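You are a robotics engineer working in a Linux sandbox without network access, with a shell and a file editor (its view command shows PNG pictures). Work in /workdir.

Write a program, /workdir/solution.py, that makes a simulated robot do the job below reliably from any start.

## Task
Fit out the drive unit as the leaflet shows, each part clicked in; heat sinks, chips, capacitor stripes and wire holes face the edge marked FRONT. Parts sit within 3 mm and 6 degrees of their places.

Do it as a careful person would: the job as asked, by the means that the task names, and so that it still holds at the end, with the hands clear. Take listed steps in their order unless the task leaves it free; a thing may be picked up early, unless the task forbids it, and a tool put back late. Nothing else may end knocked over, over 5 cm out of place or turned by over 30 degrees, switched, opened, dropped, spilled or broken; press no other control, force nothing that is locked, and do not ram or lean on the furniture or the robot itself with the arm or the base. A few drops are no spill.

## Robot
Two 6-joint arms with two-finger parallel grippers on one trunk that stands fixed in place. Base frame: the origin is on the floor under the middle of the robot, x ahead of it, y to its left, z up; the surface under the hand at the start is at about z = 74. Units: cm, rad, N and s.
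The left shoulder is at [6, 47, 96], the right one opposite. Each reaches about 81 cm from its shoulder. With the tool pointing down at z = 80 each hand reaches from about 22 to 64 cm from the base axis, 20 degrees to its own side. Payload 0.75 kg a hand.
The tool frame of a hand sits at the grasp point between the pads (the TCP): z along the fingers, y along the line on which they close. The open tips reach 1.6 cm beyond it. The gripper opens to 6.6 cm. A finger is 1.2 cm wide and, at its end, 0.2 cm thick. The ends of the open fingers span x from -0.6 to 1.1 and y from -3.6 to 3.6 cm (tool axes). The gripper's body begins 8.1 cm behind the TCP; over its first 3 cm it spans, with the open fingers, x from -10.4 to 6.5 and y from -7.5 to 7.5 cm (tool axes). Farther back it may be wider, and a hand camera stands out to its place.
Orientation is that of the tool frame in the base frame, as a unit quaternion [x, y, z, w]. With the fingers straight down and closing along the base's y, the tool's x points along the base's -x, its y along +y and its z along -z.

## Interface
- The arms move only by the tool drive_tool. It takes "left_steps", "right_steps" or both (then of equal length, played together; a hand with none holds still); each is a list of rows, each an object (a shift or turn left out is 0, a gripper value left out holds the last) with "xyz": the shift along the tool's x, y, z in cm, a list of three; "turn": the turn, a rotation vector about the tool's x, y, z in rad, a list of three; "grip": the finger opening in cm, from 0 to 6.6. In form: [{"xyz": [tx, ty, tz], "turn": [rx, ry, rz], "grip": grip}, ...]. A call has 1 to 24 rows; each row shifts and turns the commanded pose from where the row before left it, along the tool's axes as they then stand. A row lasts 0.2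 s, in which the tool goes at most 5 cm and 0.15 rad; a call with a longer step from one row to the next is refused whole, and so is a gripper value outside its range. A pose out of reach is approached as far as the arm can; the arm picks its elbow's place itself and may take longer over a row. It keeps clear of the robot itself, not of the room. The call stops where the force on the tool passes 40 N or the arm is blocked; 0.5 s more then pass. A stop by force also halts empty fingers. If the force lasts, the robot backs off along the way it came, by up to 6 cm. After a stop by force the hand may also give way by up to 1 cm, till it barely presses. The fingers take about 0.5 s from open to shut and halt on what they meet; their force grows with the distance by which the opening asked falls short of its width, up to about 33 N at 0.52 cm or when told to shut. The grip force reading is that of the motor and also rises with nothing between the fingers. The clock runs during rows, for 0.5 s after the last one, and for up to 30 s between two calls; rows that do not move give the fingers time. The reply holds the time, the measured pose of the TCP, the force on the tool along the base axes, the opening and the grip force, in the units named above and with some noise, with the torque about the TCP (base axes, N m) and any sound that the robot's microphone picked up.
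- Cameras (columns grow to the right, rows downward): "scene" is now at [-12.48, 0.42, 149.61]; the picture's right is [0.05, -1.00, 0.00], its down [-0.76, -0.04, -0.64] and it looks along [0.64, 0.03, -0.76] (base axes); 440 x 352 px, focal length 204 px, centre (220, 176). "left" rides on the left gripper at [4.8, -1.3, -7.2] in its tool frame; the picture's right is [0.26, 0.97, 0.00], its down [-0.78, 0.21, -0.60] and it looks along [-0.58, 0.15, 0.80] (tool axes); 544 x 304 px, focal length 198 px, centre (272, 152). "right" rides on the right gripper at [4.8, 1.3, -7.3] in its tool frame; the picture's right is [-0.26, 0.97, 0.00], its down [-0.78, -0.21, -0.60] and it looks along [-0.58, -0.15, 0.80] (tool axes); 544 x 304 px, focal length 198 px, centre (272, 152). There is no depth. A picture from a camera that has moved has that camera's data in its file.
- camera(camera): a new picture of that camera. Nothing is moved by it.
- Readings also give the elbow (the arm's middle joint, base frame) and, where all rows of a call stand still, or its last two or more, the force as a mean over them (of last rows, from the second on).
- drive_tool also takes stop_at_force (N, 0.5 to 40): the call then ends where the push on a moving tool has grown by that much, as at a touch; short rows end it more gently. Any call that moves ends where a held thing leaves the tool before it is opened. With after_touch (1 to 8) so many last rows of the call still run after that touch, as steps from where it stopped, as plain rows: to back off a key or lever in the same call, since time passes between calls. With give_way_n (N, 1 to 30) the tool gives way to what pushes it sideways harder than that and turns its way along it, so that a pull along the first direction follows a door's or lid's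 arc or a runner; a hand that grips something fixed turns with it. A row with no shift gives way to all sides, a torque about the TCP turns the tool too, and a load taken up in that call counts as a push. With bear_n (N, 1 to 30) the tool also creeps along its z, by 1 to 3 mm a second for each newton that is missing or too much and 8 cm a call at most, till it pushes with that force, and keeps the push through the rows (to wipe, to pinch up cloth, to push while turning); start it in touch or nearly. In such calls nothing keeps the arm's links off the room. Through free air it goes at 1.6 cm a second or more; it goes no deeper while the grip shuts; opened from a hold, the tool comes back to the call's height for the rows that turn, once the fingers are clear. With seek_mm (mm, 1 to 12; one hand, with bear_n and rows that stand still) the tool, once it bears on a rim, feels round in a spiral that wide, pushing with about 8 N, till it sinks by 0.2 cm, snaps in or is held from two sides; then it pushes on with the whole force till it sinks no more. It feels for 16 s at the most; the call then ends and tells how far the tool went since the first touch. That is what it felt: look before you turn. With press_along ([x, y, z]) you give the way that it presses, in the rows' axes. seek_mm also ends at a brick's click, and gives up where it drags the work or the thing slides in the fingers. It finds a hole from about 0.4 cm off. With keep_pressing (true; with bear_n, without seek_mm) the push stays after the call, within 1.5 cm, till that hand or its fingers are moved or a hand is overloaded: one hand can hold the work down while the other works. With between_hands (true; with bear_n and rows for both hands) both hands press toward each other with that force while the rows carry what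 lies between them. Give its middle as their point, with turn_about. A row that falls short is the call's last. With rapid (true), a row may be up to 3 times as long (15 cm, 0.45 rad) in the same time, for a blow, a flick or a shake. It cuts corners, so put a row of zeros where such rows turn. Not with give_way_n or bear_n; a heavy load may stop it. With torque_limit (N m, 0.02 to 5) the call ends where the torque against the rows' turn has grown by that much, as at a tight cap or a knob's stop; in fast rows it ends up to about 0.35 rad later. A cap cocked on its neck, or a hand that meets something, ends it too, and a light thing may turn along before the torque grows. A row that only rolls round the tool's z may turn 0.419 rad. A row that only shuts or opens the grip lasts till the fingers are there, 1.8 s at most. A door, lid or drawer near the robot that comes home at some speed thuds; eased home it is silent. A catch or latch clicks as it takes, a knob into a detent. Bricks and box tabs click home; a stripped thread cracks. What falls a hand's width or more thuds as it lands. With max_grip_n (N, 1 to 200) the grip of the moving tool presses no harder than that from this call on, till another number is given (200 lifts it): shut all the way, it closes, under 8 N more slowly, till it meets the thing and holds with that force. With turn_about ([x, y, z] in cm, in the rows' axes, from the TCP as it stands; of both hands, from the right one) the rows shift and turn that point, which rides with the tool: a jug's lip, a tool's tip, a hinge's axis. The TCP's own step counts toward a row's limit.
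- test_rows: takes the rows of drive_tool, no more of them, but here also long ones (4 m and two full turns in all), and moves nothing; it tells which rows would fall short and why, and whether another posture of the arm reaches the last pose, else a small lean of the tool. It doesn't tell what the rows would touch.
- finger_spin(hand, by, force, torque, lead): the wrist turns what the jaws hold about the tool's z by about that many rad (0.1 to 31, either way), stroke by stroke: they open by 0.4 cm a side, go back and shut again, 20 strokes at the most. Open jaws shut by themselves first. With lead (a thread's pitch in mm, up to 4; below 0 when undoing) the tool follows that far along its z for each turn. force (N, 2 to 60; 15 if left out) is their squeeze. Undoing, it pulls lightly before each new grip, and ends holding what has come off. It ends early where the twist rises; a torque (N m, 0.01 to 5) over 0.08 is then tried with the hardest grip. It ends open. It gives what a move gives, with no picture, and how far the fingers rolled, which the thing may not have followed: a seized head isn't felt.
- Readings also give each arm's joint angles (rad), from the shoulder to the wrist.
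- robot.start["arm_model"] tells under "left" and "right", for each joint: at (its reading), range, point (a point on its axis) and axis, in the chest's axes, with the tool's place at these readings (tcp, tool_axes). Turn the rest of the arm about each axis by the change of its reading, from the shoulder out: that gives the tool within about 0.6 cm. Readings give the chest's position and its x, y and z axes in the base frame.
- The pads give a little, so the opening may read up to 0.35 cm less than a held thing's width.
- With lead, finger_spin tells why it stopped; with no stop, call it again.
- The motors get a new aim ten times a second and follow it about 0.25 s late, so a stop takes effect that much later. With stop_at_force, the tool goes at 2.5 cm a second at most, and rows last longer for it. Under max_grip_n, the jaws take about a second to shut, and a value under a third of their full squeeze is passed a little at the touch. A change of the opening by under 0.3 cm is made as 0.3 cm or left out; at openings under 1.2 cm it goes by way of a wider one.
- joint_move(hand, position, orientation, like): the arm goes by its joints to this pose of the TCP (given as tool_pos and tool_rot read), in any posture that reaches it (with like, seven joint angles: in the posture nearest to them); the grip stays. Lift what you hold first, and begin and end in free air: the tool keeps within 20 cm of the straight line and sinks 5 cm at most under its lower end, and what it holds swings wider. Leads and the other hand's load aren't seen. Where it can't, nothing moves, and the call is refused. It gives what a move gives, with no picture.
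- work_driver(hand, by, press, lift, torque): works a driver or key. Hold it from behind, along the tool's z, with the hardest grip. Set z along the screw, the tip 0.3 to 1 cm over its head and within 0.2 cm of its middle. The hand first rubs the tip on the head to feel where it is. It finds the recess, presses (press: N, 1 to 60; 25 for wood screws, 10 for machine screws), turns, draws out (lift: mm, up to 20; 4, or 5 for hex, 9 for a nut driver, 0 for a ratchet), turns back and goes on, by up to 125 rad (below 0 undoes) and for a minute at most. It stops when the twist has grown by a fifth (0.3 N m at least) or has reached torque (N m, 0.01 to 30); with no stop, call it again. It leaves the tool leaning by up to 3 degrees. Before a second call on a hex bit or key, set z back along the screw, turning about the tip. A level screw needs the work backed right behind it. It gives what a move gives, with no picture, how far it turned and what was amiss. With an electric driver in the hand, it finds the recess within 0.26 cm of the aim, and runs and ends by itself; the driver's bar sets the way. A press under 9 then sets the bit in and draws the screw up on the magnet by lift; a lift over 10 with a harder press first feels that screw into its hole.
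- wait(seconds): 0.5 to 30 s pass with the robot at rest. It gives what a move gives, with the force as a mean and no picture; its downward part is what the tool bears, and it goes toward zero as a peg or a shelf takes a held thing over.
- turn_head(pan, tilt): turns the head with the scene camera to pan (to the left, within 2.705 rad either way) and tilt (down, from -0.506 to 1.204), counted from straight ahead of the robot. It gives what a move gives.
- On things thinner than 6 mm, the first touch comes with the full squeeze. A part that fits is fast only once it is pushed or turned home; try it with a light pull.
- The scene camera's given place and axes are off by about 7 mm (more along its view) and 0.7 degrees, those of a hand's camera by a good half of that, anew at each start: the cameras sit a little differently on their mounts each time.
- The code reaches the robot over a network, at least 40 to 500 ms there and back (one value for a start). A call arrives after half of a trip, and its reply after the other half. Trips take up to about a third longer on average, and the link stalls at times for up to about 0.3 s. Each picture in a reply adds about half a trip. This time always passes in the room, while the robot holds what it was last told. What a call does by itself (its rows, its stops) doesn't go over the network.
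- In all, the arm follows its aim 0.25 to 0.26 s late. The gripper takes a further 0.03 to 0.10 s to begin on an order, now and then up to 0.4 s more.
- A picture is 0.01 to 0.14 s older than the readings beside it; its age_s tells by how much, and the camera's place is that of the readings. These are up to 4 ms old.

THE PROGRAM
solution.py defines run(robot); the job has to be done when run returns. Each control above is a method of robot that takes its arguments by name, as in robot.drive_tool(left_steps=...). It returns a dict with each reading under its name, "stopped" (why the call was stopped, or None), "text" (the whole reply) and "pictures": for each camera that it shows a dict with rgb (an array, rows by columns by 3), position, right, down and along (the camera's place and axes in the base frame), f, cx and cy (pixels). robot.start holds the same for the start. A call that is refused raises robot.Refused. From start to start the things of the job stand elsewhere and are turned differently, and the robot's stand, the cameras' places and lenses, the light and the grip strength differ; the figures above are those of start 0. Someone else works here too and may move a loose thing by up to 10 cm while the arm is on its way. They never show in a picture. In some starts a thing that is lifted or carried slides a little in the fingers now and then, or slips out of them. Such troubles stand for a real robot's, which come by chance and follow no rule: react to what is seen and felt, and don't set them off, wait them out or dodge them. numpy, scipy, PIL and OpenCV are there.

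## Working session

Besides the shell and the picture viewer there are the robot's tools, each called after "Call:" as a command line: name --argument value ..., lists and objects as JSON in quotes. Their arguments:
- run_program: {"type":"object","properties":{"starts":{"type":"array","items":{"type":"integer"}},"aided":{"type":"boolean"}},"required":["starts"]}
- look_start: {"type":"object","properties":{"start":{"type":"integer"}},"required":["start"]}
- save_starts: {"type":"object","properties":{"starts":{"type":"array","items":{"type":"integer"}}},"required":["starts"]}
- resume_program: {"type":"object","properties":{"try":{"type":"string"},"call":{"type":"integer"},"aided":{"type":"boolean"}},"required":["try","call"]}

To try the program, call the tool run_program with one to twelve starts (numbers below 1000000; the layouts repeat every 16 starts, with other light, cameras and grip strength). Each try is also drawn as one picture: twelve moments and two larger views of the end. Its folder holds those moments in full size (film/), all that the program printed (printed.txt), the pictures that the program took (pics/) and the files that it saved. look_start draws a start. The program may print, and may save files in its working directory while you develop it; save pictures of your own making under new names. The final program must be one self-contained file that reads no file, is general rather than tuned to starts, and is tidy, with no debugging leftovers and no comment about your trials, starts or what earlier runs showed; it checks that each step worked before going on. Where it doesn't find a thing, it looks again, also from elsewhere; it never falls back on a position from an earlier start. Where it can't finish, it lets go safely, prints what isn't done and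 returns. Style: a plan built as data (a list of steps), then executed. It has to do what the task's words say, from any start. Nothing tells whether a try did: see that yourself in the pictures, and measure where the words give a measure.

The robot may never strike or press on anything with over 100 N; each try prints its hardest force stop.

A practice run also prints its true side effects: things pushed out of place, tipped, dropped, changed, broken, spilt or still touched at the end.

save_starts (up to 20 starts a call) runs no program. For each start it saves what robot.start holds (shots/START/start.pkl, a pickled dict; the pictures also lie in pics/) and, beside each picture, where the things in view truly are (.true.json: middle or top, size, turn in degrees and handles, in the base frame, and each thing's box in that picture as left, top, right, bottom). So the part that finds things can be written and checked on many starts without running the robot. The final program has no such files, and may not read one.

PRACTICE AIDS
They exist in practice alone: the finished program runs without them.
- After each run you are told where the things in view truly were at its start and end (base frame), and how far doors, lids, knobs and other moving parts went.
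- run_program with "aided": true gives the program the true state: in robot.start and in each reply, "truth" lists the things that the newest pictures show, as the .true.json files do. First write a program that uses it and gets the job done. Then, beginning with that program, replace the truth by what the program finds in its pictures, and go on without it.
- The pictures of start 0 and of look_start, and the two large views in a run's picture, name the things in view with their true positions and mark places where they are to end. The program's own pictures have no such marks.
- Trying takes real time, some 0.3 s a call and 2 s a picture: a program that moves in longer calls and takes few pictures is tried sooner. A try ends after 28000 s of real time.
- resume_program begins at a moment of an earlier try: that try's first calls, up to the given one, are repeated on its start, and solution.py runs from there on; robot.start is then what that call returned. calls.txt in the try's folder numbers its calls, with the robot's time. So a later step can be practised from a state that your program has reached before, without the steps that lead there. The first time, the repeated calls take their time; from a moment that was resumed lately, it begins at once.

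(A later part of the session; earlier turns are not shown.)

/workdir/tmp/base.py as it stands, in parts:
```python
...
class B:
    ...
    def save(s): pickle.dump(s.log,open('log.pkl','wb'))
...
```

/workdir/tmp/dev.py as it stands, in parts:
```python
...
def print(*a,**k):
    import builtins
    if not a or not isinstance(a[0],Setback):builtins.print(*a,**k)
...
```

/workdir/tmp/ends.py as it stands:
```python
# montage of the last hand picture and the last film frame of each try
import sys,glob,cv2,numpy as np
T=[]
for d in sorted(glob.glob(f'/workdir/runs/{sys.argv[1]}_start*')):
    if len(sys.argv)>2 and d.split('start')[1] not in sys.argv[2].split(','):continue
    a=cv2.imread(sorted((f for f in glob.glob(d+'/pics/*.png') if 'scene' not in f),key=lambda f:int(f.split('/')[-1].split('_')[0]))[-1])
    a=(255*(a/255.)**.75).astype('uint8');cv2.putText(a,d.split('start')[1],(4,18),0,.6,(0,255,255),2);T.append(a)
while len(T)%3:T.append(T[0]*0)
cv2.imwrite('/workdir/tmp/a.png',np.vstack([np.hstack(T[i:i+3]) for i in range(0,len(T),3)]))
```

Call:
run_program --starts '[201,205,206,207,208,209,210,211,212,213,214,215]'

```text
start 201: the program ran to its end; ended at 1336 s after 823 calls; force stops 0; side effects: none; picture: runs/047_start201/film.png
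truly, at the start (base frame, cm): drive unit middle [54.0, 0.5, 76.0], turned -89.0 degrees; power card middle [52.5, 37.0, 77.0], turned -90.0 degrees; power card middle [52.5, 30.0, 77.0], turned -90.0 degrees; power card middle [52.5, 23.0, 77.0], turned -90.0 degrees; control card middle [47.0, 27.0, 77.0], turned -90.0 degrees; relay middle [68.8, 39.5, 75.8], turned 172.0 degrees; relay middle [35.8, 11.7, 75.8], turned -173.0 degrees; relay middle [43.6, 18.2, 76.2], turned 102.0 degrees; capacitor middle [34.3, -12.7, 76.0], turned -45.0 degrees; capacitor middle [56.7, -18.6, 76.0], turned -69.0 degrees; choke middle [57.4, -23.4, 75.2], turned 2.0 degrees; choke middle [26.9, -3.5, 75.2], turned -1.0 degrees; blue fuse middle [26.9, 10.2, 74.4], turned 130.0 degrees; red fuse middle [57.1, 24.9, 75.6], turned 0.0 degrees; yellow fuse middle [34.8, 2.4, 74.4], turned 129.0 degrees; three-way terminal block middle [29.9, -39.0, 75.3], turned -114.0 degrees
truly, at the end (base frame, cm): drive unit middle [50.6, 0.0, 76.0], turned -88.0 degrees; power card middle [57.3, -2.9, 79.3], turned -89.0 degrees; power card middle [57.0, 3.7, 79.2], turned -87.0 degrees; power card middle [56.7, 10.3, 79.2], turned -87.0 degrees; control card middle [57.9, -9.8, 79.2], turned -88.0 degrees; relay middle [52.6, 1.5, 78.4], turned 93.0 degrees; relay middle [52.4, 6.3, 78.4], turned -88.0 degrees; relay middle [52.2, 11.1, 78.4], turned -88.0 degrees; capacitor middle [53.0, -4.4, 78.7], turned -87.0 degrees; capacitor middle [53.3, -10.2, 78.7], turned -87.0 degrees; choke middle [48.5, -10.4, 77.9], turned -88.0 degrees; choke middle [48.2, -4.6, 77.9], turned 92.0 degrees; red fuse middle [47.7, 6.1, 78.3], turned -87.0 degrees; yellow fuse middle [47.9, 1.3, 78.3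], turned -87.0 degrees; three-way terminal block middle [42.8, 10.5, 78.0], turned -89.0 degrees; five-way terminal block middle [43.1, 3.7, 78.0], turned -88.0 degrees
the fingers missed the blue fuse
the blue fuse is not where it was
the 2-way terminal block may have slid
All parts are clicked in.

start 205: the program ran to its end; ended at 1083 s after 776 calls; force stops 0; side effects: none; picture: runs/047_start205/film.png
truly, at the start (base frame, cm): drive unit middle [50.9, -1.0, 76.0], turned -88.0 degrees; power card middle [57.5, 37.0, 77.0], turned -90.0 degrees; power card middle [57.5, 30.0, 77.0], turned -90.0 degrees; power card middle [57.5, 23.0, 77.0], turned -90.0 degrees; control card middle [52.0, 27.0, 77.0], turned -90.0 degrees; relay middle [64.5, 39.3, 75.8], turned -55.0 degrees; relay middle [45.0, 15.4, 75.4], turned 149.0 degrees; relay middle [35.9, 12.4, 75.8], turned -170.0 degrees; capacitor middle [51.7, -19.5, 76.0], turned 113.0 degrees; capacitor middle [56.3, -29.2, 76.0], turned -40.0 degrees; choke middle [38.6, -19.2, 75.2], turned 109.0 degrees; choke middle [47.2, -26.3, 75.2], turned -67.0 degrees; blue fuse middle [32.2, 44.3, 74.4], turned 154.0 degrees; red fuse middle [34.9, 30.0, 74.4], turned -175.0 degrees; yellow fuse middle [30.5, 22.9, 74.4], turned 41.0 degrees; three-way terminal block middle [63.3, -37.6, 75.3], turned -97.0 degrees
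truly, at the end (base frame, cm): drive unit middle [50.9, -1.0, 76.0], turned -88.0 degrees; power card middle [57.3, 2.6, 79.3], turned -87.0 degrees; power card middle [57.0, 9.3, 79.2], turned -87.0 degrees; power card middle [57.5, -3.9, 79.2], turned -88.0 degrees; control card middle [58.2, -10.8, 79.2], turned -88.0 degrees; relay middle [52.7, 5.3, 78.5], turned -88.0 degrees; relay middle [52.9, 0.5, 78.4], turned -88.0 degrees; relay middle [52.4, 10.1, 78.4], turned -88.0 degrees; capacitor middle [53.5, -11.2, 78.7], turned -87.0 degrees; capacitor middle [53.3, -5.4, 78.7], turned -87.0 degrees; choke middle [48.5, -5.6, 77.9], turned -178.0 degrees; choke middle [48.7, -11.4, 77.9], turned -87.0 degrees; blue fuse middle [47.8, 9.9, 78.3], turned 91.0 degrees; red fuse middle [47.9, 5.1, 78.3], turned 91.0 degrees; yellow fuse middle [48.1, 0.3, 78.3], turned 91.0 degrees; three-way terminal block middle [43.1, 9.5, 78.0], turned -89.0 degrees
All parts are clicked in.

start 206: the program ran to its end; ended at 1122 s after 793 calls; force stops 0; side effects: none; picture: runs/047_start206/film.png
truly, at the start (base frame, cm): drive unit middle [49.7, -3.5, 76.0], turned -85.0 degrees; power card middle [57.5, 32.0, 77.0], turned -90.0 degrees; power card middle [57.5, 25.0, 77.0], turned -90.0 degrees; power card middle [57.5, 18.0, 77.0], turned -90.0 degrees; control card middle [52.0, 22.0, 77.0], turned -90.0 degrees; relay middle [34.2, 40.0, 75.8], turned 95.0 degrees; relay middle [68.1, 25.2, 75.8], turned -105.0 degrees; relay middle [36.3, 21.6, 75.8], turned -141.0 degrees; capacitor middle [46.0, -23.9, 76.0], turned 159.0 degrees; capacitor middle [58.8, -28.9, 76.0], turned -45.0 degrees; choke middle [65.3, -16.0, 75.2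], turned 138.0 degrees; choke middle [42.0, -36.3, 75.2], turned -21.0 degrees; blue fuse middle [42.9, 42.6, 74.4], turned -117.0 degrees; red fuse middle [66.0, 31.8, 74.4], turned -6.0 degrees; yellow fuse middle [49.1, 34.7, 75.7], turned 4.0 degrees; three-way terminal block middle [53.9, -39.2, 75.3], turned 24.0 degrees
truly, at the end (base frame, cm): drive unit middle [49.7, -3.5, 76.0], turned -85.0 degrees; power card middle [55.2, 7.1, 79.2], turned -84.0 degrees; power card middle [56.5, -6.1, 79.3], turned -85.0 degrees; power card middle [55.9, 0.5, 79.3], turned -84.0 degrees; control card middle [57.5, -13.0, 79.3], turned -85.0 degrees; relay middle [51.5, -1.9, 78.4], turned 96.0 degrees; relay middle [51.1, 2.9, 78.4], turned -85.0 degrees; relay middle [50.6, 7.6, 78.4], turned 95.0 degrees; capacitor middle [52.3, -7.8, 78.7], turned -85.0 degrees; capacitor middle [52.8, -13.6, 78.7], turned -84.0 degrees; choke middle [48.1, -14.0, 77.9], turned 97.0 degrees; choke middle [47.5, -8.2, 77.9], turned -175.0 degrees; red fuse middle [46.4, 2.4, 78.3], turned 96.0 degrees; yellow fuse middle [46.9, -2.4, 78.3], turned 94.0 degrees; five-way terminal block middle [41.9, -0.2, 78.0], turned -85.0 degrees; four-way terminal block middle [43.2, -13.2, 78.0], turned -85.0 degrees
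the power card may have slid
All parts are clicked in.

start 207: the program ran to its end; ended at 1214 s after 809 calls; force stops 0; side effects: none; picture: runs/047_start207/film.png
truly, at the start (base frame, cm): drive unit middle [39.0, -5.0, 76.0], turned -90.0 degrees; power card middle [47.5, 32.0, 77.0], turned -90.0 degrees; power card middle [47.5, 25.0, 77.0], turned -90.0 degrees; power card middle [47.5, 18.0, 77.0], turned -90.0 degrees; control card middle [42.0, 22.0, 77.0], turned -90.0 degrees; relay middle [53.9, 11.1, 75.8], turned -36.0 degrees; relay middle [45.4, 45.5, 75.8], turned -34.0 degrees; relay middle [27.5, 12.3, 75.8], turned -136.0 degrees; capacitor middle [53.8, -21.7, 76.0], turned 103.0 degrees; capacitor middle [29.7, -34.7, 76.0], turned -83.0 degrees; choke middle [41.2, -49.5, 75.2], turned -139.0 degrees; choke middle [55.9, -30.9, 75.2], turned -18.0 degrees; blue fuse middle [55.0, 6.0, 74.4], turned 94.0 degrees; red fuse middle [47.2, 38.2, 74.7], turned 71.0 degrees; yellow fuse middle [25.7, 0.6, 74.4], turned -142.0 degrees; five-way terminal block middle [56.1, -13.8, 75.3], turned -62.0 degrees
truly, at the end (base frame, cm): drive unit middle [39.0, -5.0, 76.0], turned -90.0 degrees; power card middle [45.5, 5.0, 79.2], turned -90.0 degrees; power card middle [45.5, -1.6, 79.3], turned -90.0 degrees; power card middle [45.5, -8.2, 79.2], turned -91.0 degrees; control card middle [45.9, -15.1, 79.2], turned -91.0 degrees; relay middle [41.0, -3.6, 78.4], turned -89.0 degrees; relay middle [41.0, 6.0, 78.4], turned -89.0 degrees; capacitor middle [41.2, -9.5, 78.7], turned -90.0 degrees; capacitor middle [41.2, -15.3, 78.7], turned -90.0 degrees; choke middle [36.4, -9.5, 77.9], turned 90.0 degrees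; choke middle [36.4, -15.3, 77.9], turned -90.0 degrees; blue fuse middle [36.3, 6.0, 78.3], turned 89.0 degrees; red fuse middle [36.3, 1.2, 78.3], turned 90.0 degrees; yellow fuse middle [36.3, -3.6, 78.3], turned -90.0 degrees; three-way terminal block middle [31.6, 5.8, 78.0], turned -90.0 degrees; five-way terminal block middle [31.6, -1.0, 78.0], turned -90.0 degrees
the power card may have slid
the power card did not click in
the capacitor did not click in
the blue fuse may have slid
the 2-way terminal block may have slid
All parts are clicked in.

start 208: the program ran to its end; ended at 1454 s after 850 calls; force stops 0; side effects: none; picture: runs/047_start208/film.png
truly, at the start (base frame, cm): drive unit middle [45.5, -5.2, 76.0], turned 83.0 degrees; power card middle [47.5, 32.0, 77.0], turned -90.0 degrees; power card middle [47.5, 25.0, 77.0], turned -90.0 degrees; power card middle [47.5, 18.0, 77.0], turned -90.0 degrees; control card middle [42.0, 22.0, 77.0], turned -90.0 degrees; relay middle [60.1, 22.6, 75.8], turned -44.0 degrees; relay middle [46.0, 44.2, 75.8], turned 81.0 degrees; capacitor middle [43.2, -25.4, 76.0], turned 152.0 degrees; capacitor middle [31.8, -43.5, 76.0], turned 93.0 degrees; choke middle [39.8, -44.5, 75.2], turned 73.0 degrees; choke middle [47.1, -43.6, 75.2], turned 61.0 degrees; blue fuse middle [24.3, 34.8, 74.4], turned -80.0 degrees; red fuse middle [38.7, 35.4, 75.7], turned 0.0 degrees; yellow fuse middle [60.5, 38.0, 74.4], turned -38.0 degrees; three-way terminal block middle [30.9, -14.5, 75.3], turned -171.0 degrees; five-way terminal block middle [61.1, -36.0, 75.3], turned 155.0 degrees
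truly, at the end (base frame, cm): drive unit middle [45.5, -5.2, 76.0], turned 83.0 degrees; power card middle [38.7, -7.8, 79.3], turned 84.0 degrees; power card middle [38.0, -14.5, 79.2], turned 84.0 degrees; power card middle [39.5, -1.3, 79.2], turned 84.0 degrees; control card middle [39.9, 5.6, 79.2], turned 83.0 degrees; relay middle [42.9, -11.2, 78.4], turned -96.0 degrees; relay middle [42.3, -15.9, 78.4], turned 84.0 degrees; capacitor middle [43.9, -0.5, 78.7], turned 84.0 degrees; capacitor middle [44.5, 5.3, 78.7], turned 83.0 degrees; choke middle [48.6, -1.1, 77.9], turned -7.0 degrees; choke middle [49.3, 4.7, 77.9], turned -8.0 degrees; blue fuse middle [47.0, -16.5, 78.3], turned 84.0 degrees; red fuse middle [47.5, -11.7, 78.3], turned 84.0 degrees; five-way terminal block middle [52.4, -10.0, 78.0], turned 84.0 degrees; two-way terminal block middle [53.2, -3.6, 78.0], turned 83.0 degrees; four-way terminal block middle [53.9, 2.9, 78.0], turned 83.0 degrees
All parts are clicked in.

start 209: the program ran to its end; ended at 1154 s after 714 calls; force stops 0; side effects: none; picture: runs/047_start209/film.png
truly, at the start (base frame, cm): drive unit middle [43.0, -2.7, 76.0], turned 3.0 degrees; power card middle [47.5, 32.0, 77.0], turned -90.0 degrees; power card middle [47.5, 25.0, 77.0], turned -90.0 degrees; power card middle [47.5, 18.0, 77.0], turned -90.0 degrees; control card middle [42.0, 22.0, 77.0], turned -90.0 degrees; relay middle [57.1, 20.9, 75.8], turned 76.0 degrees; relay middle [24.1, -2.4, 75.8], turned -76.0 degrees; relay middle [60.4, 16.2, 75.8], turned -83.0 degrees; capacitor middle [54.9, -20.5, 76.0], turned -159.0 degrees; capacitor middle [54.9, -30.5, 76.0], turned 100.0 degrees; choke middle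 [27.9, -17.0, 75.2], turned 44.0 degrees; choke middle [27.6, -33.1, 75.2], turned 169.0 degrees; blue fuse middle [53.2, 15.5, 74.4], turned 99.0 degrees; red fuse middle [24.0, 42.8, 74.4], turned -87.0 degrees; yellow fuse middle [40.5, 12.5, 74.5], turned 2.0 degrees; three-way terminal block middle [32.7, -32.1, 75.3], turned -137.0 degrees
truly, at the end (base frame, cm): drive unit middle [43.0, -2.7, 76.0], turned 3.0 degrees; power card middle [39.3, 3.6, 79.3], turned 3.0 degrees; power card middle [32.7, 3.3, 79.2], turned 3.0 degrees; relay middle [31.9, -1.2, 78.4], turned 3.0 degrees; relay middle [36.7, -1.0, 78.4], turned -177.0 degrees; relay middle [41.5, -0.7, 78.4], turned -176.0 degrees; capacitor middle [53.1, 0.1, 78.7], turned 1.0 degrees; capacitor middle [47.4, -0.2, 78.7], turned 3.0 degrees; choke middle [47.6, -5.0, 77.9], turned -87.0 degrees; choke middle [53.4, -4.7, 77.9], turned -87.0 degrees; blue fuse middle [32.2, -5.9, 78.3], turned 3.0 degrees; red fuse middle [36.9, -5.7, 78.3], turned 3.0 degrees; yellow fuse middle [41.7, -5.4, 78.3], turned 3.0 degrees; three-way terminal block middle [32.6, -10.6, 78.0], turned 3.0 degrees; five-way terminal block middle [39.4, -10.3, 78.0], turned 3.0 degrees
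the blue fuse may have slid
All parts are clicked in.

start 210: the program ran to its end; ended at 1257 s after 768 calls; force stops 0; side effects: none; picture: runs/047_start210/film.png
truly, at the start (base frame, cm): drive unit middle [49.0, -5.0, 76.0], turned -90.0 degrees; power card middle [57.5, 32.0, 77.0], turned -90.0 degrees; power card middle [57.5, 25.0, 77.0], turned -90.0 degrees; power card middle [57.5, 18.0, 77.0], turned -90.0 degrees; control card middle [52.0, 22.0, 77.0], turned -90.0 degrees; relay middle [71.4, 17.4, 75.8], turned 91.0 degrees; relay middle [76.5, 28.6, 75.8], turned -70.0 degrees; relay middle [35.8, 14.5, 74.9], turned -175.0 degrees; capacitor middle [59.3, -22.5, 76.0], turned -161.0 degrees; capacitor middle [49.0, -23.9, 76.0], turned -56.0 degrees; choke middle [48.0, -38.2, 75.2], turned -149.0 degrees; choke middle [58.4, -36.5, 75.2], turned -146.0 degrees; blue fuse middle [31.8, 30.7, 74.4], turned 59.0 degrees; red fuse middle [29.7, 3.4, 74.4], turned 102.0 degrees; yellow fuse middle [48.3, 43.0, 74.4], turned -34.0 degrees; three-way terminal block middle [64.0, -19.4, 75.3], turned -162.0 degrees
truly, at the end (base frame, cm): drive unit middle [49.0, -5.0, 76.0], turned -90.0 degrees; power card middle [55.5, -1.6, 79.3], turned -89.0 degrees; power card middle [55.5, 5.0, 79.2], turned -89.0 degrees; power card middle [55.5, -8.3, 79.3], turned -91.0 degrees; control card middle [55.9, -15.1, 79.2], turned -91.0 degrees; relay middle [51.1, 1.2, 78.5], turned 89.0 degrees; relay middle [51.1, -3.6, 78.5], turned -90.0 degrees; relay middle [51.0, 6.0, 78.4], turned -89.0 degrees; capacitor middle [51.2, -15.3, 78.7], turned -90.0 degrees; capacitor middle [51.2, -9.5, 78.7], turned -90.0 degrees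; choke middle [46.4, -9.5, 77.9], turned 90.0 degrees; choke middle [46.4, -15.3, 77.9], turned 180.0 degrees; blue fuse middle [46.3, 6.0, 78.3], turned 89.0 degrees; red fuse middle [46.3, 1.2, 78.3], turned 90.0 degrees; yellow fuse middle [46.3, -3.6, 78.3], turned 89.0 degrees; three-way terminal block middle [41.6, 5.8, 78.0], turned -90.0 degrees
the control card may have slid
the relay did not click in
All parts are clicked in.

start 211: the program ran to its end; ended at 1153 s after 798 calls; force stops 0; side effects: none; picture: runs/047_start211/film.png
truly, at the start (base frame, cm): drive unit middle [48.0, 2.0, 76.0], turned -4.0 degrees; power card middle [57.5, 32.0, 77.0], turned -90.0 degrees; power card middle [57.5, 25.0, 77.0], turned -90.0 degrees; power card middle [57.5, 18.0, 77.0], turned -90.0 degrees; control card middle [52.0, 22.0, 77.0], turned -90.0 degrees; relay middle [67.4, 38.8, 75.8], turned -154.0 degrees; relay middle [55.6, 38.8, 74.9], turned 141.0 degrees; relay middle [48.8, -12.2, 75.8], turned 28.0 degrees; capacitor middle [48.5, -21.7, 76.0], turned -79.0 degrees; capacitor middle [64.8, -28.2, 76.0], turned -121.0 degrees; choke middle [38.2, -33.0, 75.2], turned -49.0 degrees; choke middle [48.5, -35.3, 75.2], turned 28.0 degrees; blue fuse middle [32.0, 21.7, 74.4], turned 124.0 degrees; red fuse middle [62.4, 20.5, 74.4], turned -142.0 degrees; yellow fuse middle [74.9, 31.4, 74.4], turned -31.0 degrees; three-way terminal block middle [54.0, -18.1, 75.3], turned 42.0 degrees
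truly, at the end (base frame, cm): drive unit middle [48.0, 2.0, 76.0], turned -4.0 degrees; power card middle [38.5, 9.1, 79.3], turned -4.0 degrees; power card middle [45.0, 8.7, 79.2], turned -4.0 degrees; power card middle [51.6, 8.2, 79.3], turned -4.0 degrees; relay middle [41.9, 4.3, 78.5], turned 177.0 degrees; relay middle [46.7, 4.0, 78.4], turned -4.0 degrees; relay middle [37.2, 4.7, 78.5], turned 177.0 degrees; capacitor middle [52.6, 3.9, 78.7], turned -4.0 degrees; capacitor middle [58.4, 3.5, 78.7], turned -4.0 degrees; choke middle [52.3, -0.9, 77.9], turned 86.0 degrees; choke middle [58.1, -1.3, 77.9], turned 177.0 degrees; blue fuse middle [36.8, 0.0, 78.3], turned -4.0 degrees; red fuse middle [41.6, -0.3, 78.3], turned -3.0 degrees; yellow fuse middle [46.4, -0.6, 78.3], turned -4.0 degrees; three-way terminal block middle [36.8, -4.7, 78.0], turned -4.0 degrees; five-way terminal block middle [43.5, -5.2, 78.0], turned -4.0 degrees
All parts are clicked in.

start 212: the program ran to its end; ended at 1155 s after 773 calls; force stops 0; side effects: none; picture: runs/047_start212/film.png
truly, at the start (base frame, cm): drive unit middle [47.6, -7.6, 76.0], turned -87.0 degrees; power card middle [57.5, 32.0, 77.0], turned -90.0 degrees; power card middle [57.5, 25.0, 77.0], turned -90.0 degrees; power card middle [57.5, 18.0, 77.0], turned -90.0 degrees; control card middle [52.0, 22.0, 77.0], turned -90.0 degrees; relay middle [33.4, 18.2, 75.8], turned 2.0 degrees; relay middle [45.9, 44.1, 75.8], turned 42.0 degrees; relay middle [65.0, 22.3, 75.8], turned -167.0 degrees; capacitor middle [51.9, -30.8, 76.0], turned 36.0 degrees; capacitor middle [57.2, -27.1, 76.0], turned -85.0 degrees; choke middle [61.9, -44.2, 75.2], turned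 144.0 degrees; blue fuse middle [32.2, -1.6, 74.4], turned 109.0 degrees; red fuse middle [54.7, 11.7, 74.7], turned 65.0 degrees; three-way terminal block middle [71.6, -27.9, 75.3], turned -156.0 degrees; five-way terminal block middle [40.6, -34.4, 75.3], turned -46.0 degrees; four-way terminal block middle [49.6, -36.5, 75.3], turned 168.0 degrees
truly, at the end (base frame, cm): drive unit middle [45.4, -10.9, 76.0], turned -85.0 degrees; power card middle [51.0, -0.3, 79.2], turned -84.0 degrees; power card middle [52.2, -13.5, 79.3], turned -86.0 degrees; power card middle [51.6, -6.9, 79.2], turned -84.0 degrees; control card middle [53.1, -20.4, 79.3], turned -86.0 degrees; relay middle [47.3, -9.3, 78.4], turned -84.0 degrees; capacitor middle [48.5, -20.9, 78.7], turned -85.0 degrees; capacitor middle [48.0, -15.2, 78.7], turned -85.0 degrees; choke middle [43.7, -21.3, 77.9], turned -174.0 degrees; choke middle [43.2, -15.6, 77.9], turned 5.0 degrees; red fuse middle [42.2, -4.9, 78.3], turned -85.0 degrees; yellow fuse middle [42.6, -9.6, 78.3], turned -85.0 degrees; five-way terminal block middle [37.7, -7.5, 78.0], turned -85.0 degrees; two-way terminal block middle [38.3, -14.0, 78.0], turned -85.0 degrees; four-way terminal block middle [38.8, -20.5, 78.0], turned -86.0 degrees
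the drive unit has been moved
All parts are clicked in.

start 213: the program ran to its end; ended at 1182 s after 811 calls; force stops 0; side effects: none; picture: runs/047_start213/film.png
truly, at the start (base frame, cm): drive unit middle [45.3, -4.8, 76.0], turned -90.0 degrees; power card middle [52.5, 32.0, 77.0], turned -90.0 degrees; power card middle [52.5, 25.0, 77.0], turned -90.0 degrees; power card middle [52.5, 18.0, 77.0], turned -90.0 degrees; control card middle [47.0, 22.0, 77.0], turned -90.0 degrees; relay middle [60.1, 12.5, 75.8], turned 99.0 degrees; relay middle [60.9, -8.3, 75.8], turned 100.0 degrees; relay middle [37.8, 11.4, 75.4], turned 1.0 degrees; capacitor middle [49.3, -25.3, 76.0], turned -153.0 degrees; capacitor middle [44.7, -44.5, 76.0], turned -95.0 degrees; choke middle [27.2, -6.1, 75.2], turned -158.0 degrees; choke middle [41.7, -27.4, 75.2], turned 94.0 degrees; blue fuse middle [58.8, 22.5, 74.4], turned -7.0 degrees; red fuse middle [49.1, 44.2, 74.4], turned -48.0 degrees; yellow fuse middle [66.4, 26.5, 74.4], turned -20.0 degrees; three-way terminal block middle [53.3, -32.9, 75.3], turned 142.0 degrees
truly, at the end (base frame, cm): drive unit middle [45.3, -4.8, 76.0], turned -90.0 degrees; power card middle [51.8, -1.4, 79.3], turned -90.0 degrees; power card middle [51.9, 5.2, 79.2], turned -90.0 degrees; power card middle [51.7, -8.1, 79.3], turned -91.0 degrees; control card middle [52.1, -14.9, 79.2], turned -91.0 degrees; relay middle [47.4, 6.2, 78.4], turned 90.0 degrees; relay middle [47.3, -3.4, 78.4], turned 91.0 degrees; relay middle [47.4, 1.4, 78.5], turned 89.0 degrees; capacitor middle [47.4, -15.1, 78.7], turned -91.0 degrees; capacitor middle [47.5, -9.3, 78.7], turned -90.0 degrees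; choke middle [42.6, -15.0, 77.9], turned 89.0 degrees; choke middle [42.7, -9.2, 77.9], turned 0.0 degrees; blue fuse middle [42.7, 6.2, 78.3], turned -91.0 degrees; yellow fuse middle [42.6, -3.3, 78.3], turned 90.0 degrees; three-way terminal block middle [38.0, 6.1, 78.0], turned -90.0 degrees; five-way terminal block middle [37.9, -0.7, 78.0], turned -90.0 degrees
the control card may have slid
the 2-way terminal block may have slid
All parts are clicked in.

start 214: the program ran to its end; ended at 1725 s after 933 calls; force stops 0; side effects: none; picture: runs/047_start214/film.png
truly, at the start (base frame, cm): drive unit middle [50.8, -2.8, 76.0], turned -165.0 degrees; power card middle [57.5, 32.0, 77.0], turned -90.0 degrees; power card middle [57.5, 25.0, 77.0], turned -90.0 degrees; power card middle [57.5, 18.0, 77.0], turned -90.0 degrees; control card middle [52.0, 22.0, 77.0], turned -90.0 degrees; relay middle [36.3, 33.9, 75.8], turned -149.0 degrees; relay middle [62.0, 33.9, 75.8], turned -131.0 degrees; relay middle [51.3, 38.9, 74.9], turned -107.0 degrees; capacitor middle [56.2, -30.4, 76.0], turned -76.0 degrees; capacitor middle [48.0, -38.3, 76.0], turned -96.0 degrees; choke middle [38.1, -21.2, 75.2], turned 52.0 degrees; choke middle [71.7, -31.2, 75.2], turned -82.0 degrees; blue fuse middle [29.0, 19.6, 74.4], turned -156.0 degrees; red fuse middle [71.4, 25.2, 74.4], turned 84.0 degrees; yellow fuse middle [66.3, 16.1, 74.4], turned -75.0 degrees; three-way terminal block middle [40.0, -27.6, 75.3], turned -131.0 degrees
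truly, at the end (base frame, cm): drive unit middle [47.6, -1.0, 76.0], turned -167.0 degrees; power card middle [52.3, -6.6, 79.3], turned -166.0 degrees; power card middle [45.9, -8.0, 79.3], turned -166.0 degrees; control card middle [39.3, -9.9, 79.2], turned -166.0 degrees; relay middle [54.0, -1.5, 78.4], turned -166.0 degrees; relay middle [49.4, -2.6, 78.4], turned 13.0 degrees; capacitor middle [38.0, -5.5, 78.7], turned -167.0 degrees; capacitor middle [43.7, -4.1, 78.7], turned -166.0 degrees; choke middle [42.6, 0.5, 77.9], turned -77.0 degrees; choke middle [36.9, -0.8, 77.9], turned 13.0 degrees; red fuse middle [53.0, 3.1, 78.3], turned -166.0 degrees; yellow fuse middle [48.3, 2.0, 78.3], turned 14.0 degrees; three-way terminal block middle [56.4, 8.7, 78.0], turned -167.0 degrees; five-way terminal block middle [49.8, 7.1, 78.0], turned -167.0 degrees; four-way terminal block middle [37.1, 4.2, 78.0], turned -167.0 degrees
the relay may have slid
All parts are clicked in.

start 215: the program ran to its end; ended at 1167 s after 735 calls; force stops 0; side effects: none; picture: runs/047_start215/film.png
truly, at the start (base frame, cm): drive unit middle [29.7, -4.5, 76.0], turned -89.0 degrees; power card middle [42.5, 32.0, 77.0], turned -90.0 degrees; power card middle [42.5, 25.0, 77.0], turned -90.0 degrees; power card middle [42.5, 18.0, 77.0], turned -90.0 degrees; control card middle [37.0, 22.0, 77.0], turned -90.0 degrees; relay middle [57.8, 29.5, 75.8], turned 146.0 degrees; relay middle [51.9, 13.2, 75.8], turned -78.0 degrees; relay middle [34.2, 39.0, 74.9], turned 112.0 degrees; capacitor middle [37.3, -22.8, 76.0], turned 173.0 degrees; capacitor middle [40.2, -34.0, 76.0], turned 142.0 degrees; choke middle [46.1, -30.4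, 75.2], turned 112.0 degrees; choke middle [46.5, -4.6, 75.2], turned 63.0 degrees; blue fuse middle [36.4, 45.4, 74.4], turned 102.0 degrees; red fuse middle [50.0, 25.3, 74.4], turned -114.0 degrees; yellow fuse middle [28.2, 12.9, 74.8], turned -83.0 degrees; three-way terminal block middle [43.0, -23.5, 75.3], turned 179.0 degrees
truly, at the end (base frame, cm): drive unit middle [29.7, -4.5, 76.0], turned -89.0 degrees; power card middle [36.2, -0.9, 79.2], turned -89.0 degrees; power card middle [36.3, -7.5, 79.2], turned -88.0 degrees; power card middle [36.1, 5.7, 79.2], turned -88.0 degrees; control card middle [36.8, -14.4, 79.2], turned -88.0 degrees; relay middle [31.6, 1.8, 78.4], turned -89.0 degrees; relay middle [31.5, 6.6, 78.4], turned 91.0 degrees; relay middle [31.7, -3.0, 78.4], turned -89.0 degrees; capacitor middle [32.1, -14.7, 78.7], turned -88.0 degrees; capacitor middle [32.0, -8.9, 78.7], turned -88.0 degrees; choke middle [27.2, -9.0, 77.9], turned 91.0 degrees; choke middle [27.3, -14.8, 77.9], turned -89.0 degrees; blue fuse middle [26.8, 6.5, 78.3], turned -89.0 degrees; red fuse middle [26.9, 1.7, 78.3], turned -89.0 degrees; yellow fuse middle [27.0, -3.1, 78.3], turned 91.0 degrees; three-way terminal block middle [22.1, 6.2, 78.0], turned -89.0 degrees
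the yellow fuse did not click in
All parts are clicked in.
```

```bash
cd /workdir && cmp solution.py /tmp/final_047.py && echo same && wc -l solution.py && python3 -m py_compile solution.py && ls runs | grep '^047' && python3 tmp/ends.py 047; ls -la tmp/a.png
```

```text
same
2534 solution.py
047_start201
047_start205
047_start206
047_start207
047_start208
047_start209
047_start210
047_start211
047_start212
047_start213
047_start214
047_start215
-rw-r--r-- 1 agent agent 2949897 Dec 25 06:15 tmp/a.png
```

```bash
cd /workdir && for d in runs/047_*; do echo "== $d"; cat $d/printed.txt | cut -c1-160 | head -40; done
```

```text
== runs/047_start201
the fingers missed the blue fuse
the blue fuse is not where it was
the 2-way terminal block may have slid
All parts are clicked in.
== runs/047_start205
All parts are clicked in.
== runs/047_start206
the power card may have slid
All parts are clicked in.
== runs/047_start207
the power card may have slid
the power card did not click in
the capacitor did not click in
the blue fuse may have slid
the 2-way terminal block may have slid
All parts are clicked in.
== runs/047_start208
All parts are clicked in.
== runs/047_start209
the blue fuse may have slid
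All parts are clicked in.
== runs/047_start210
the control card may have slid
the relay did not click in
All parts are clicked in.
== runs/047_start211
All parts are clicked in.
== runs/047_start212
the drive unit has been moved
All parts are clicked in.
== runs/047_start213
the control card may have slid
the 2-way terminal block may have slid
All parts are clicked in.
== runs/047_start214
the relay may have slid
All parts are clicked in.
== runs/047_start215
the yellow fuse did not click in
All parts are clicked in.
```

View /workdir/tmp/a.png

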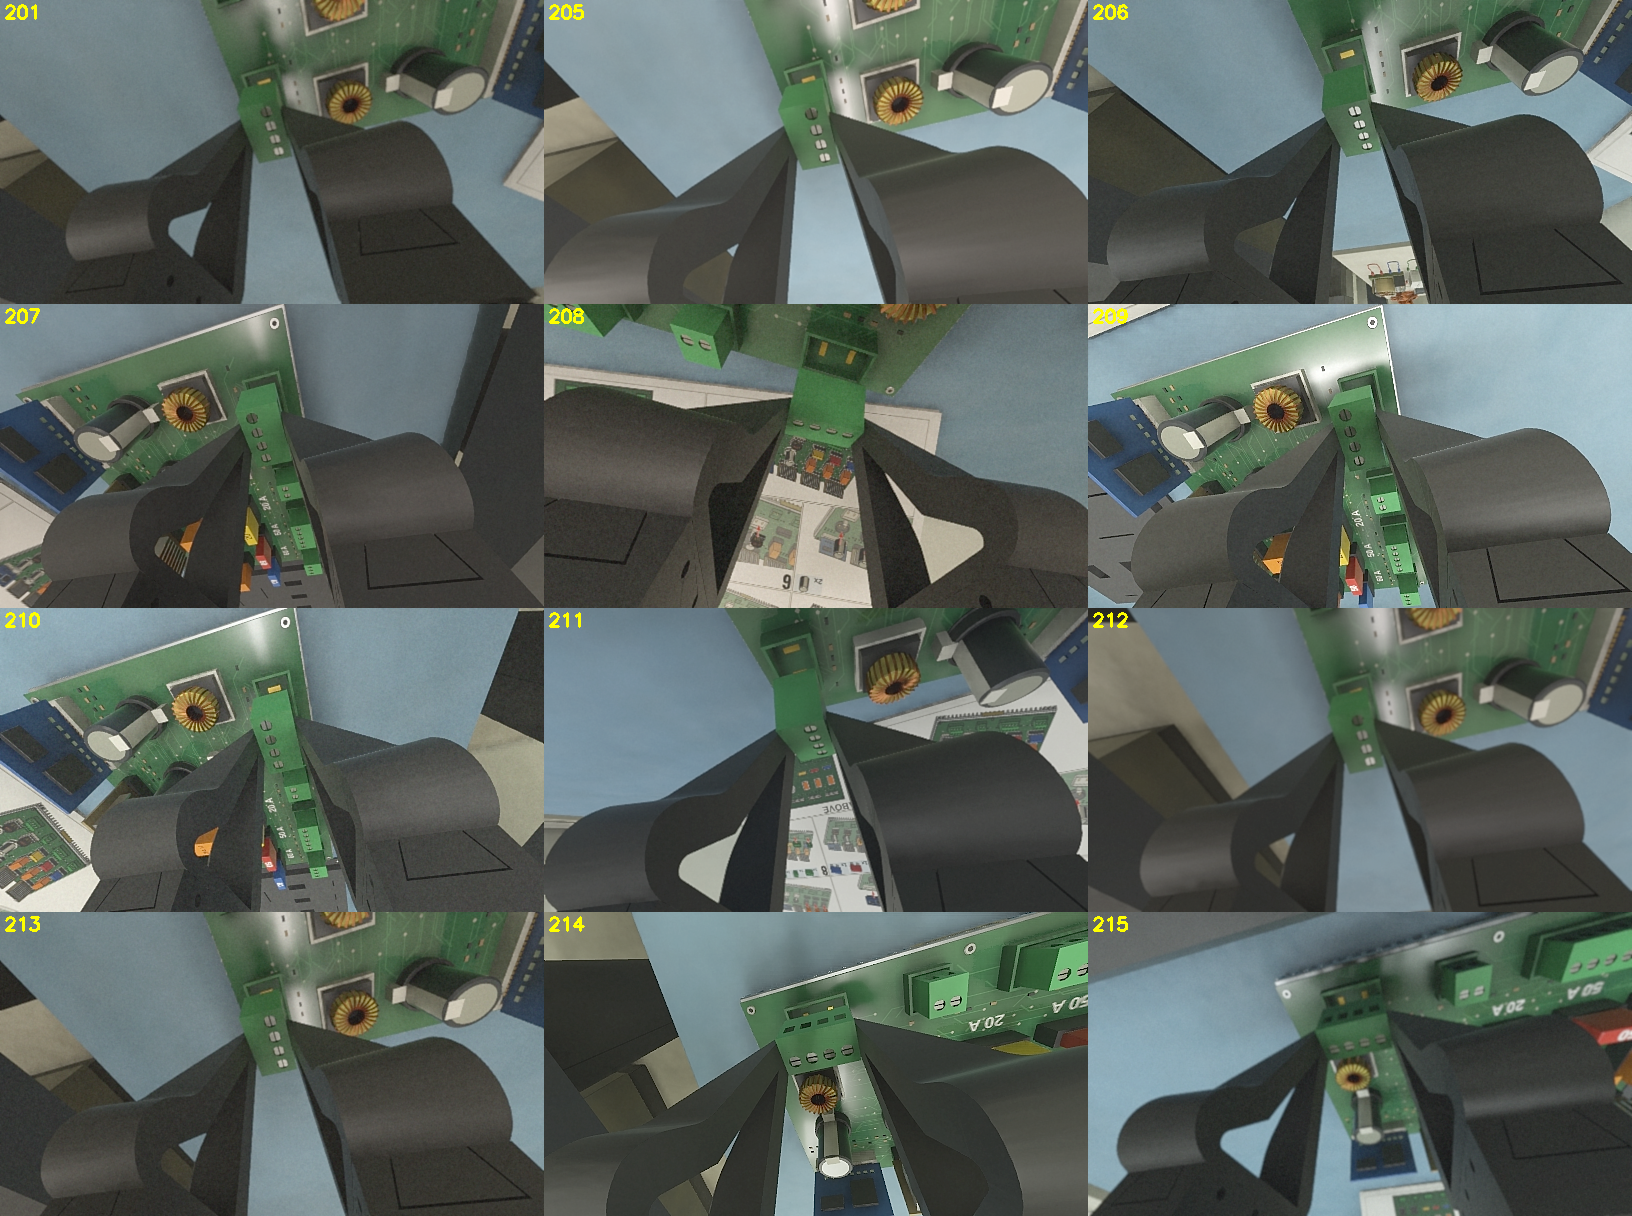

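```bash
cd /workdir && ls runs/047_start207 runs/047_start207/film && python3 -c "
from PIL import Image
import glob
for f in sorted(glob.glob('runs/047_start207/film/*'))+glob.glob('runs/047_start207/*.png'):
    try: print(f, Image.open(f).size)
    except Exception as e: print(f,e)
"
```

```text
runs/047_start207:
calls.txt
film
film.png
pics
printed.txt
solution.py

runs/047_start207/film:
00_0s.png
01_40s.png
02_83s.png
03_125s.png
04_195s.png
05_277s.png
06_430s.png
07_591s.png
08_728s.png
09_853s.png
10_1052s.png
11_1214s.png
runs/047_start207/film/00_0s.png (640, 400)
runs/047_start207/film/01_40s.png (640, 400)
runs/047_start207/film/02_83s.png (640, 400)
runs/047_start207/film/03_125s.png (640, 400)
runs/047_start207/film/04_195s.png (640, 400)
runs/047_start207/film/05_277s.png (640, 400)
runs/047_start207/film/06_430s.png (640, 400)
runs/047_start207/film/07_591s.png (640, 400)
runs/047_start207/film/08_728s.png (640, 400)
runs/047_start207/film/09_853s.png (640, 400)
runs/047_start207/film/10_1052s.png (640, 400)
runs/047_start207/film/11_1214s.png (640, 400)
runs/047_start207/film.png (1280, 1000)
```

```bash
cd /workdir && python3 -c "
from PIL import Image, ImageDraw
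import glob
ds=sorted(glob.glob('runs/047_start*'))
for k in range(2):
    out=Image.new('RGB',(2560,1200))
    for i,d in enumerate(ds[6*k:6*k+6]):
        im=Image.open(d+'/film.png').convert('RGB').crop((0,600,1280,1000))
        ImageDraw.Draw(im).text((600,385),d[-3:],fill=(255,255,0))
        out.paste(im,((i%2)*1280,(i//2)*400))
    out.save(f'tmp/end{k}.png')
"
```

```text
(no output)
```

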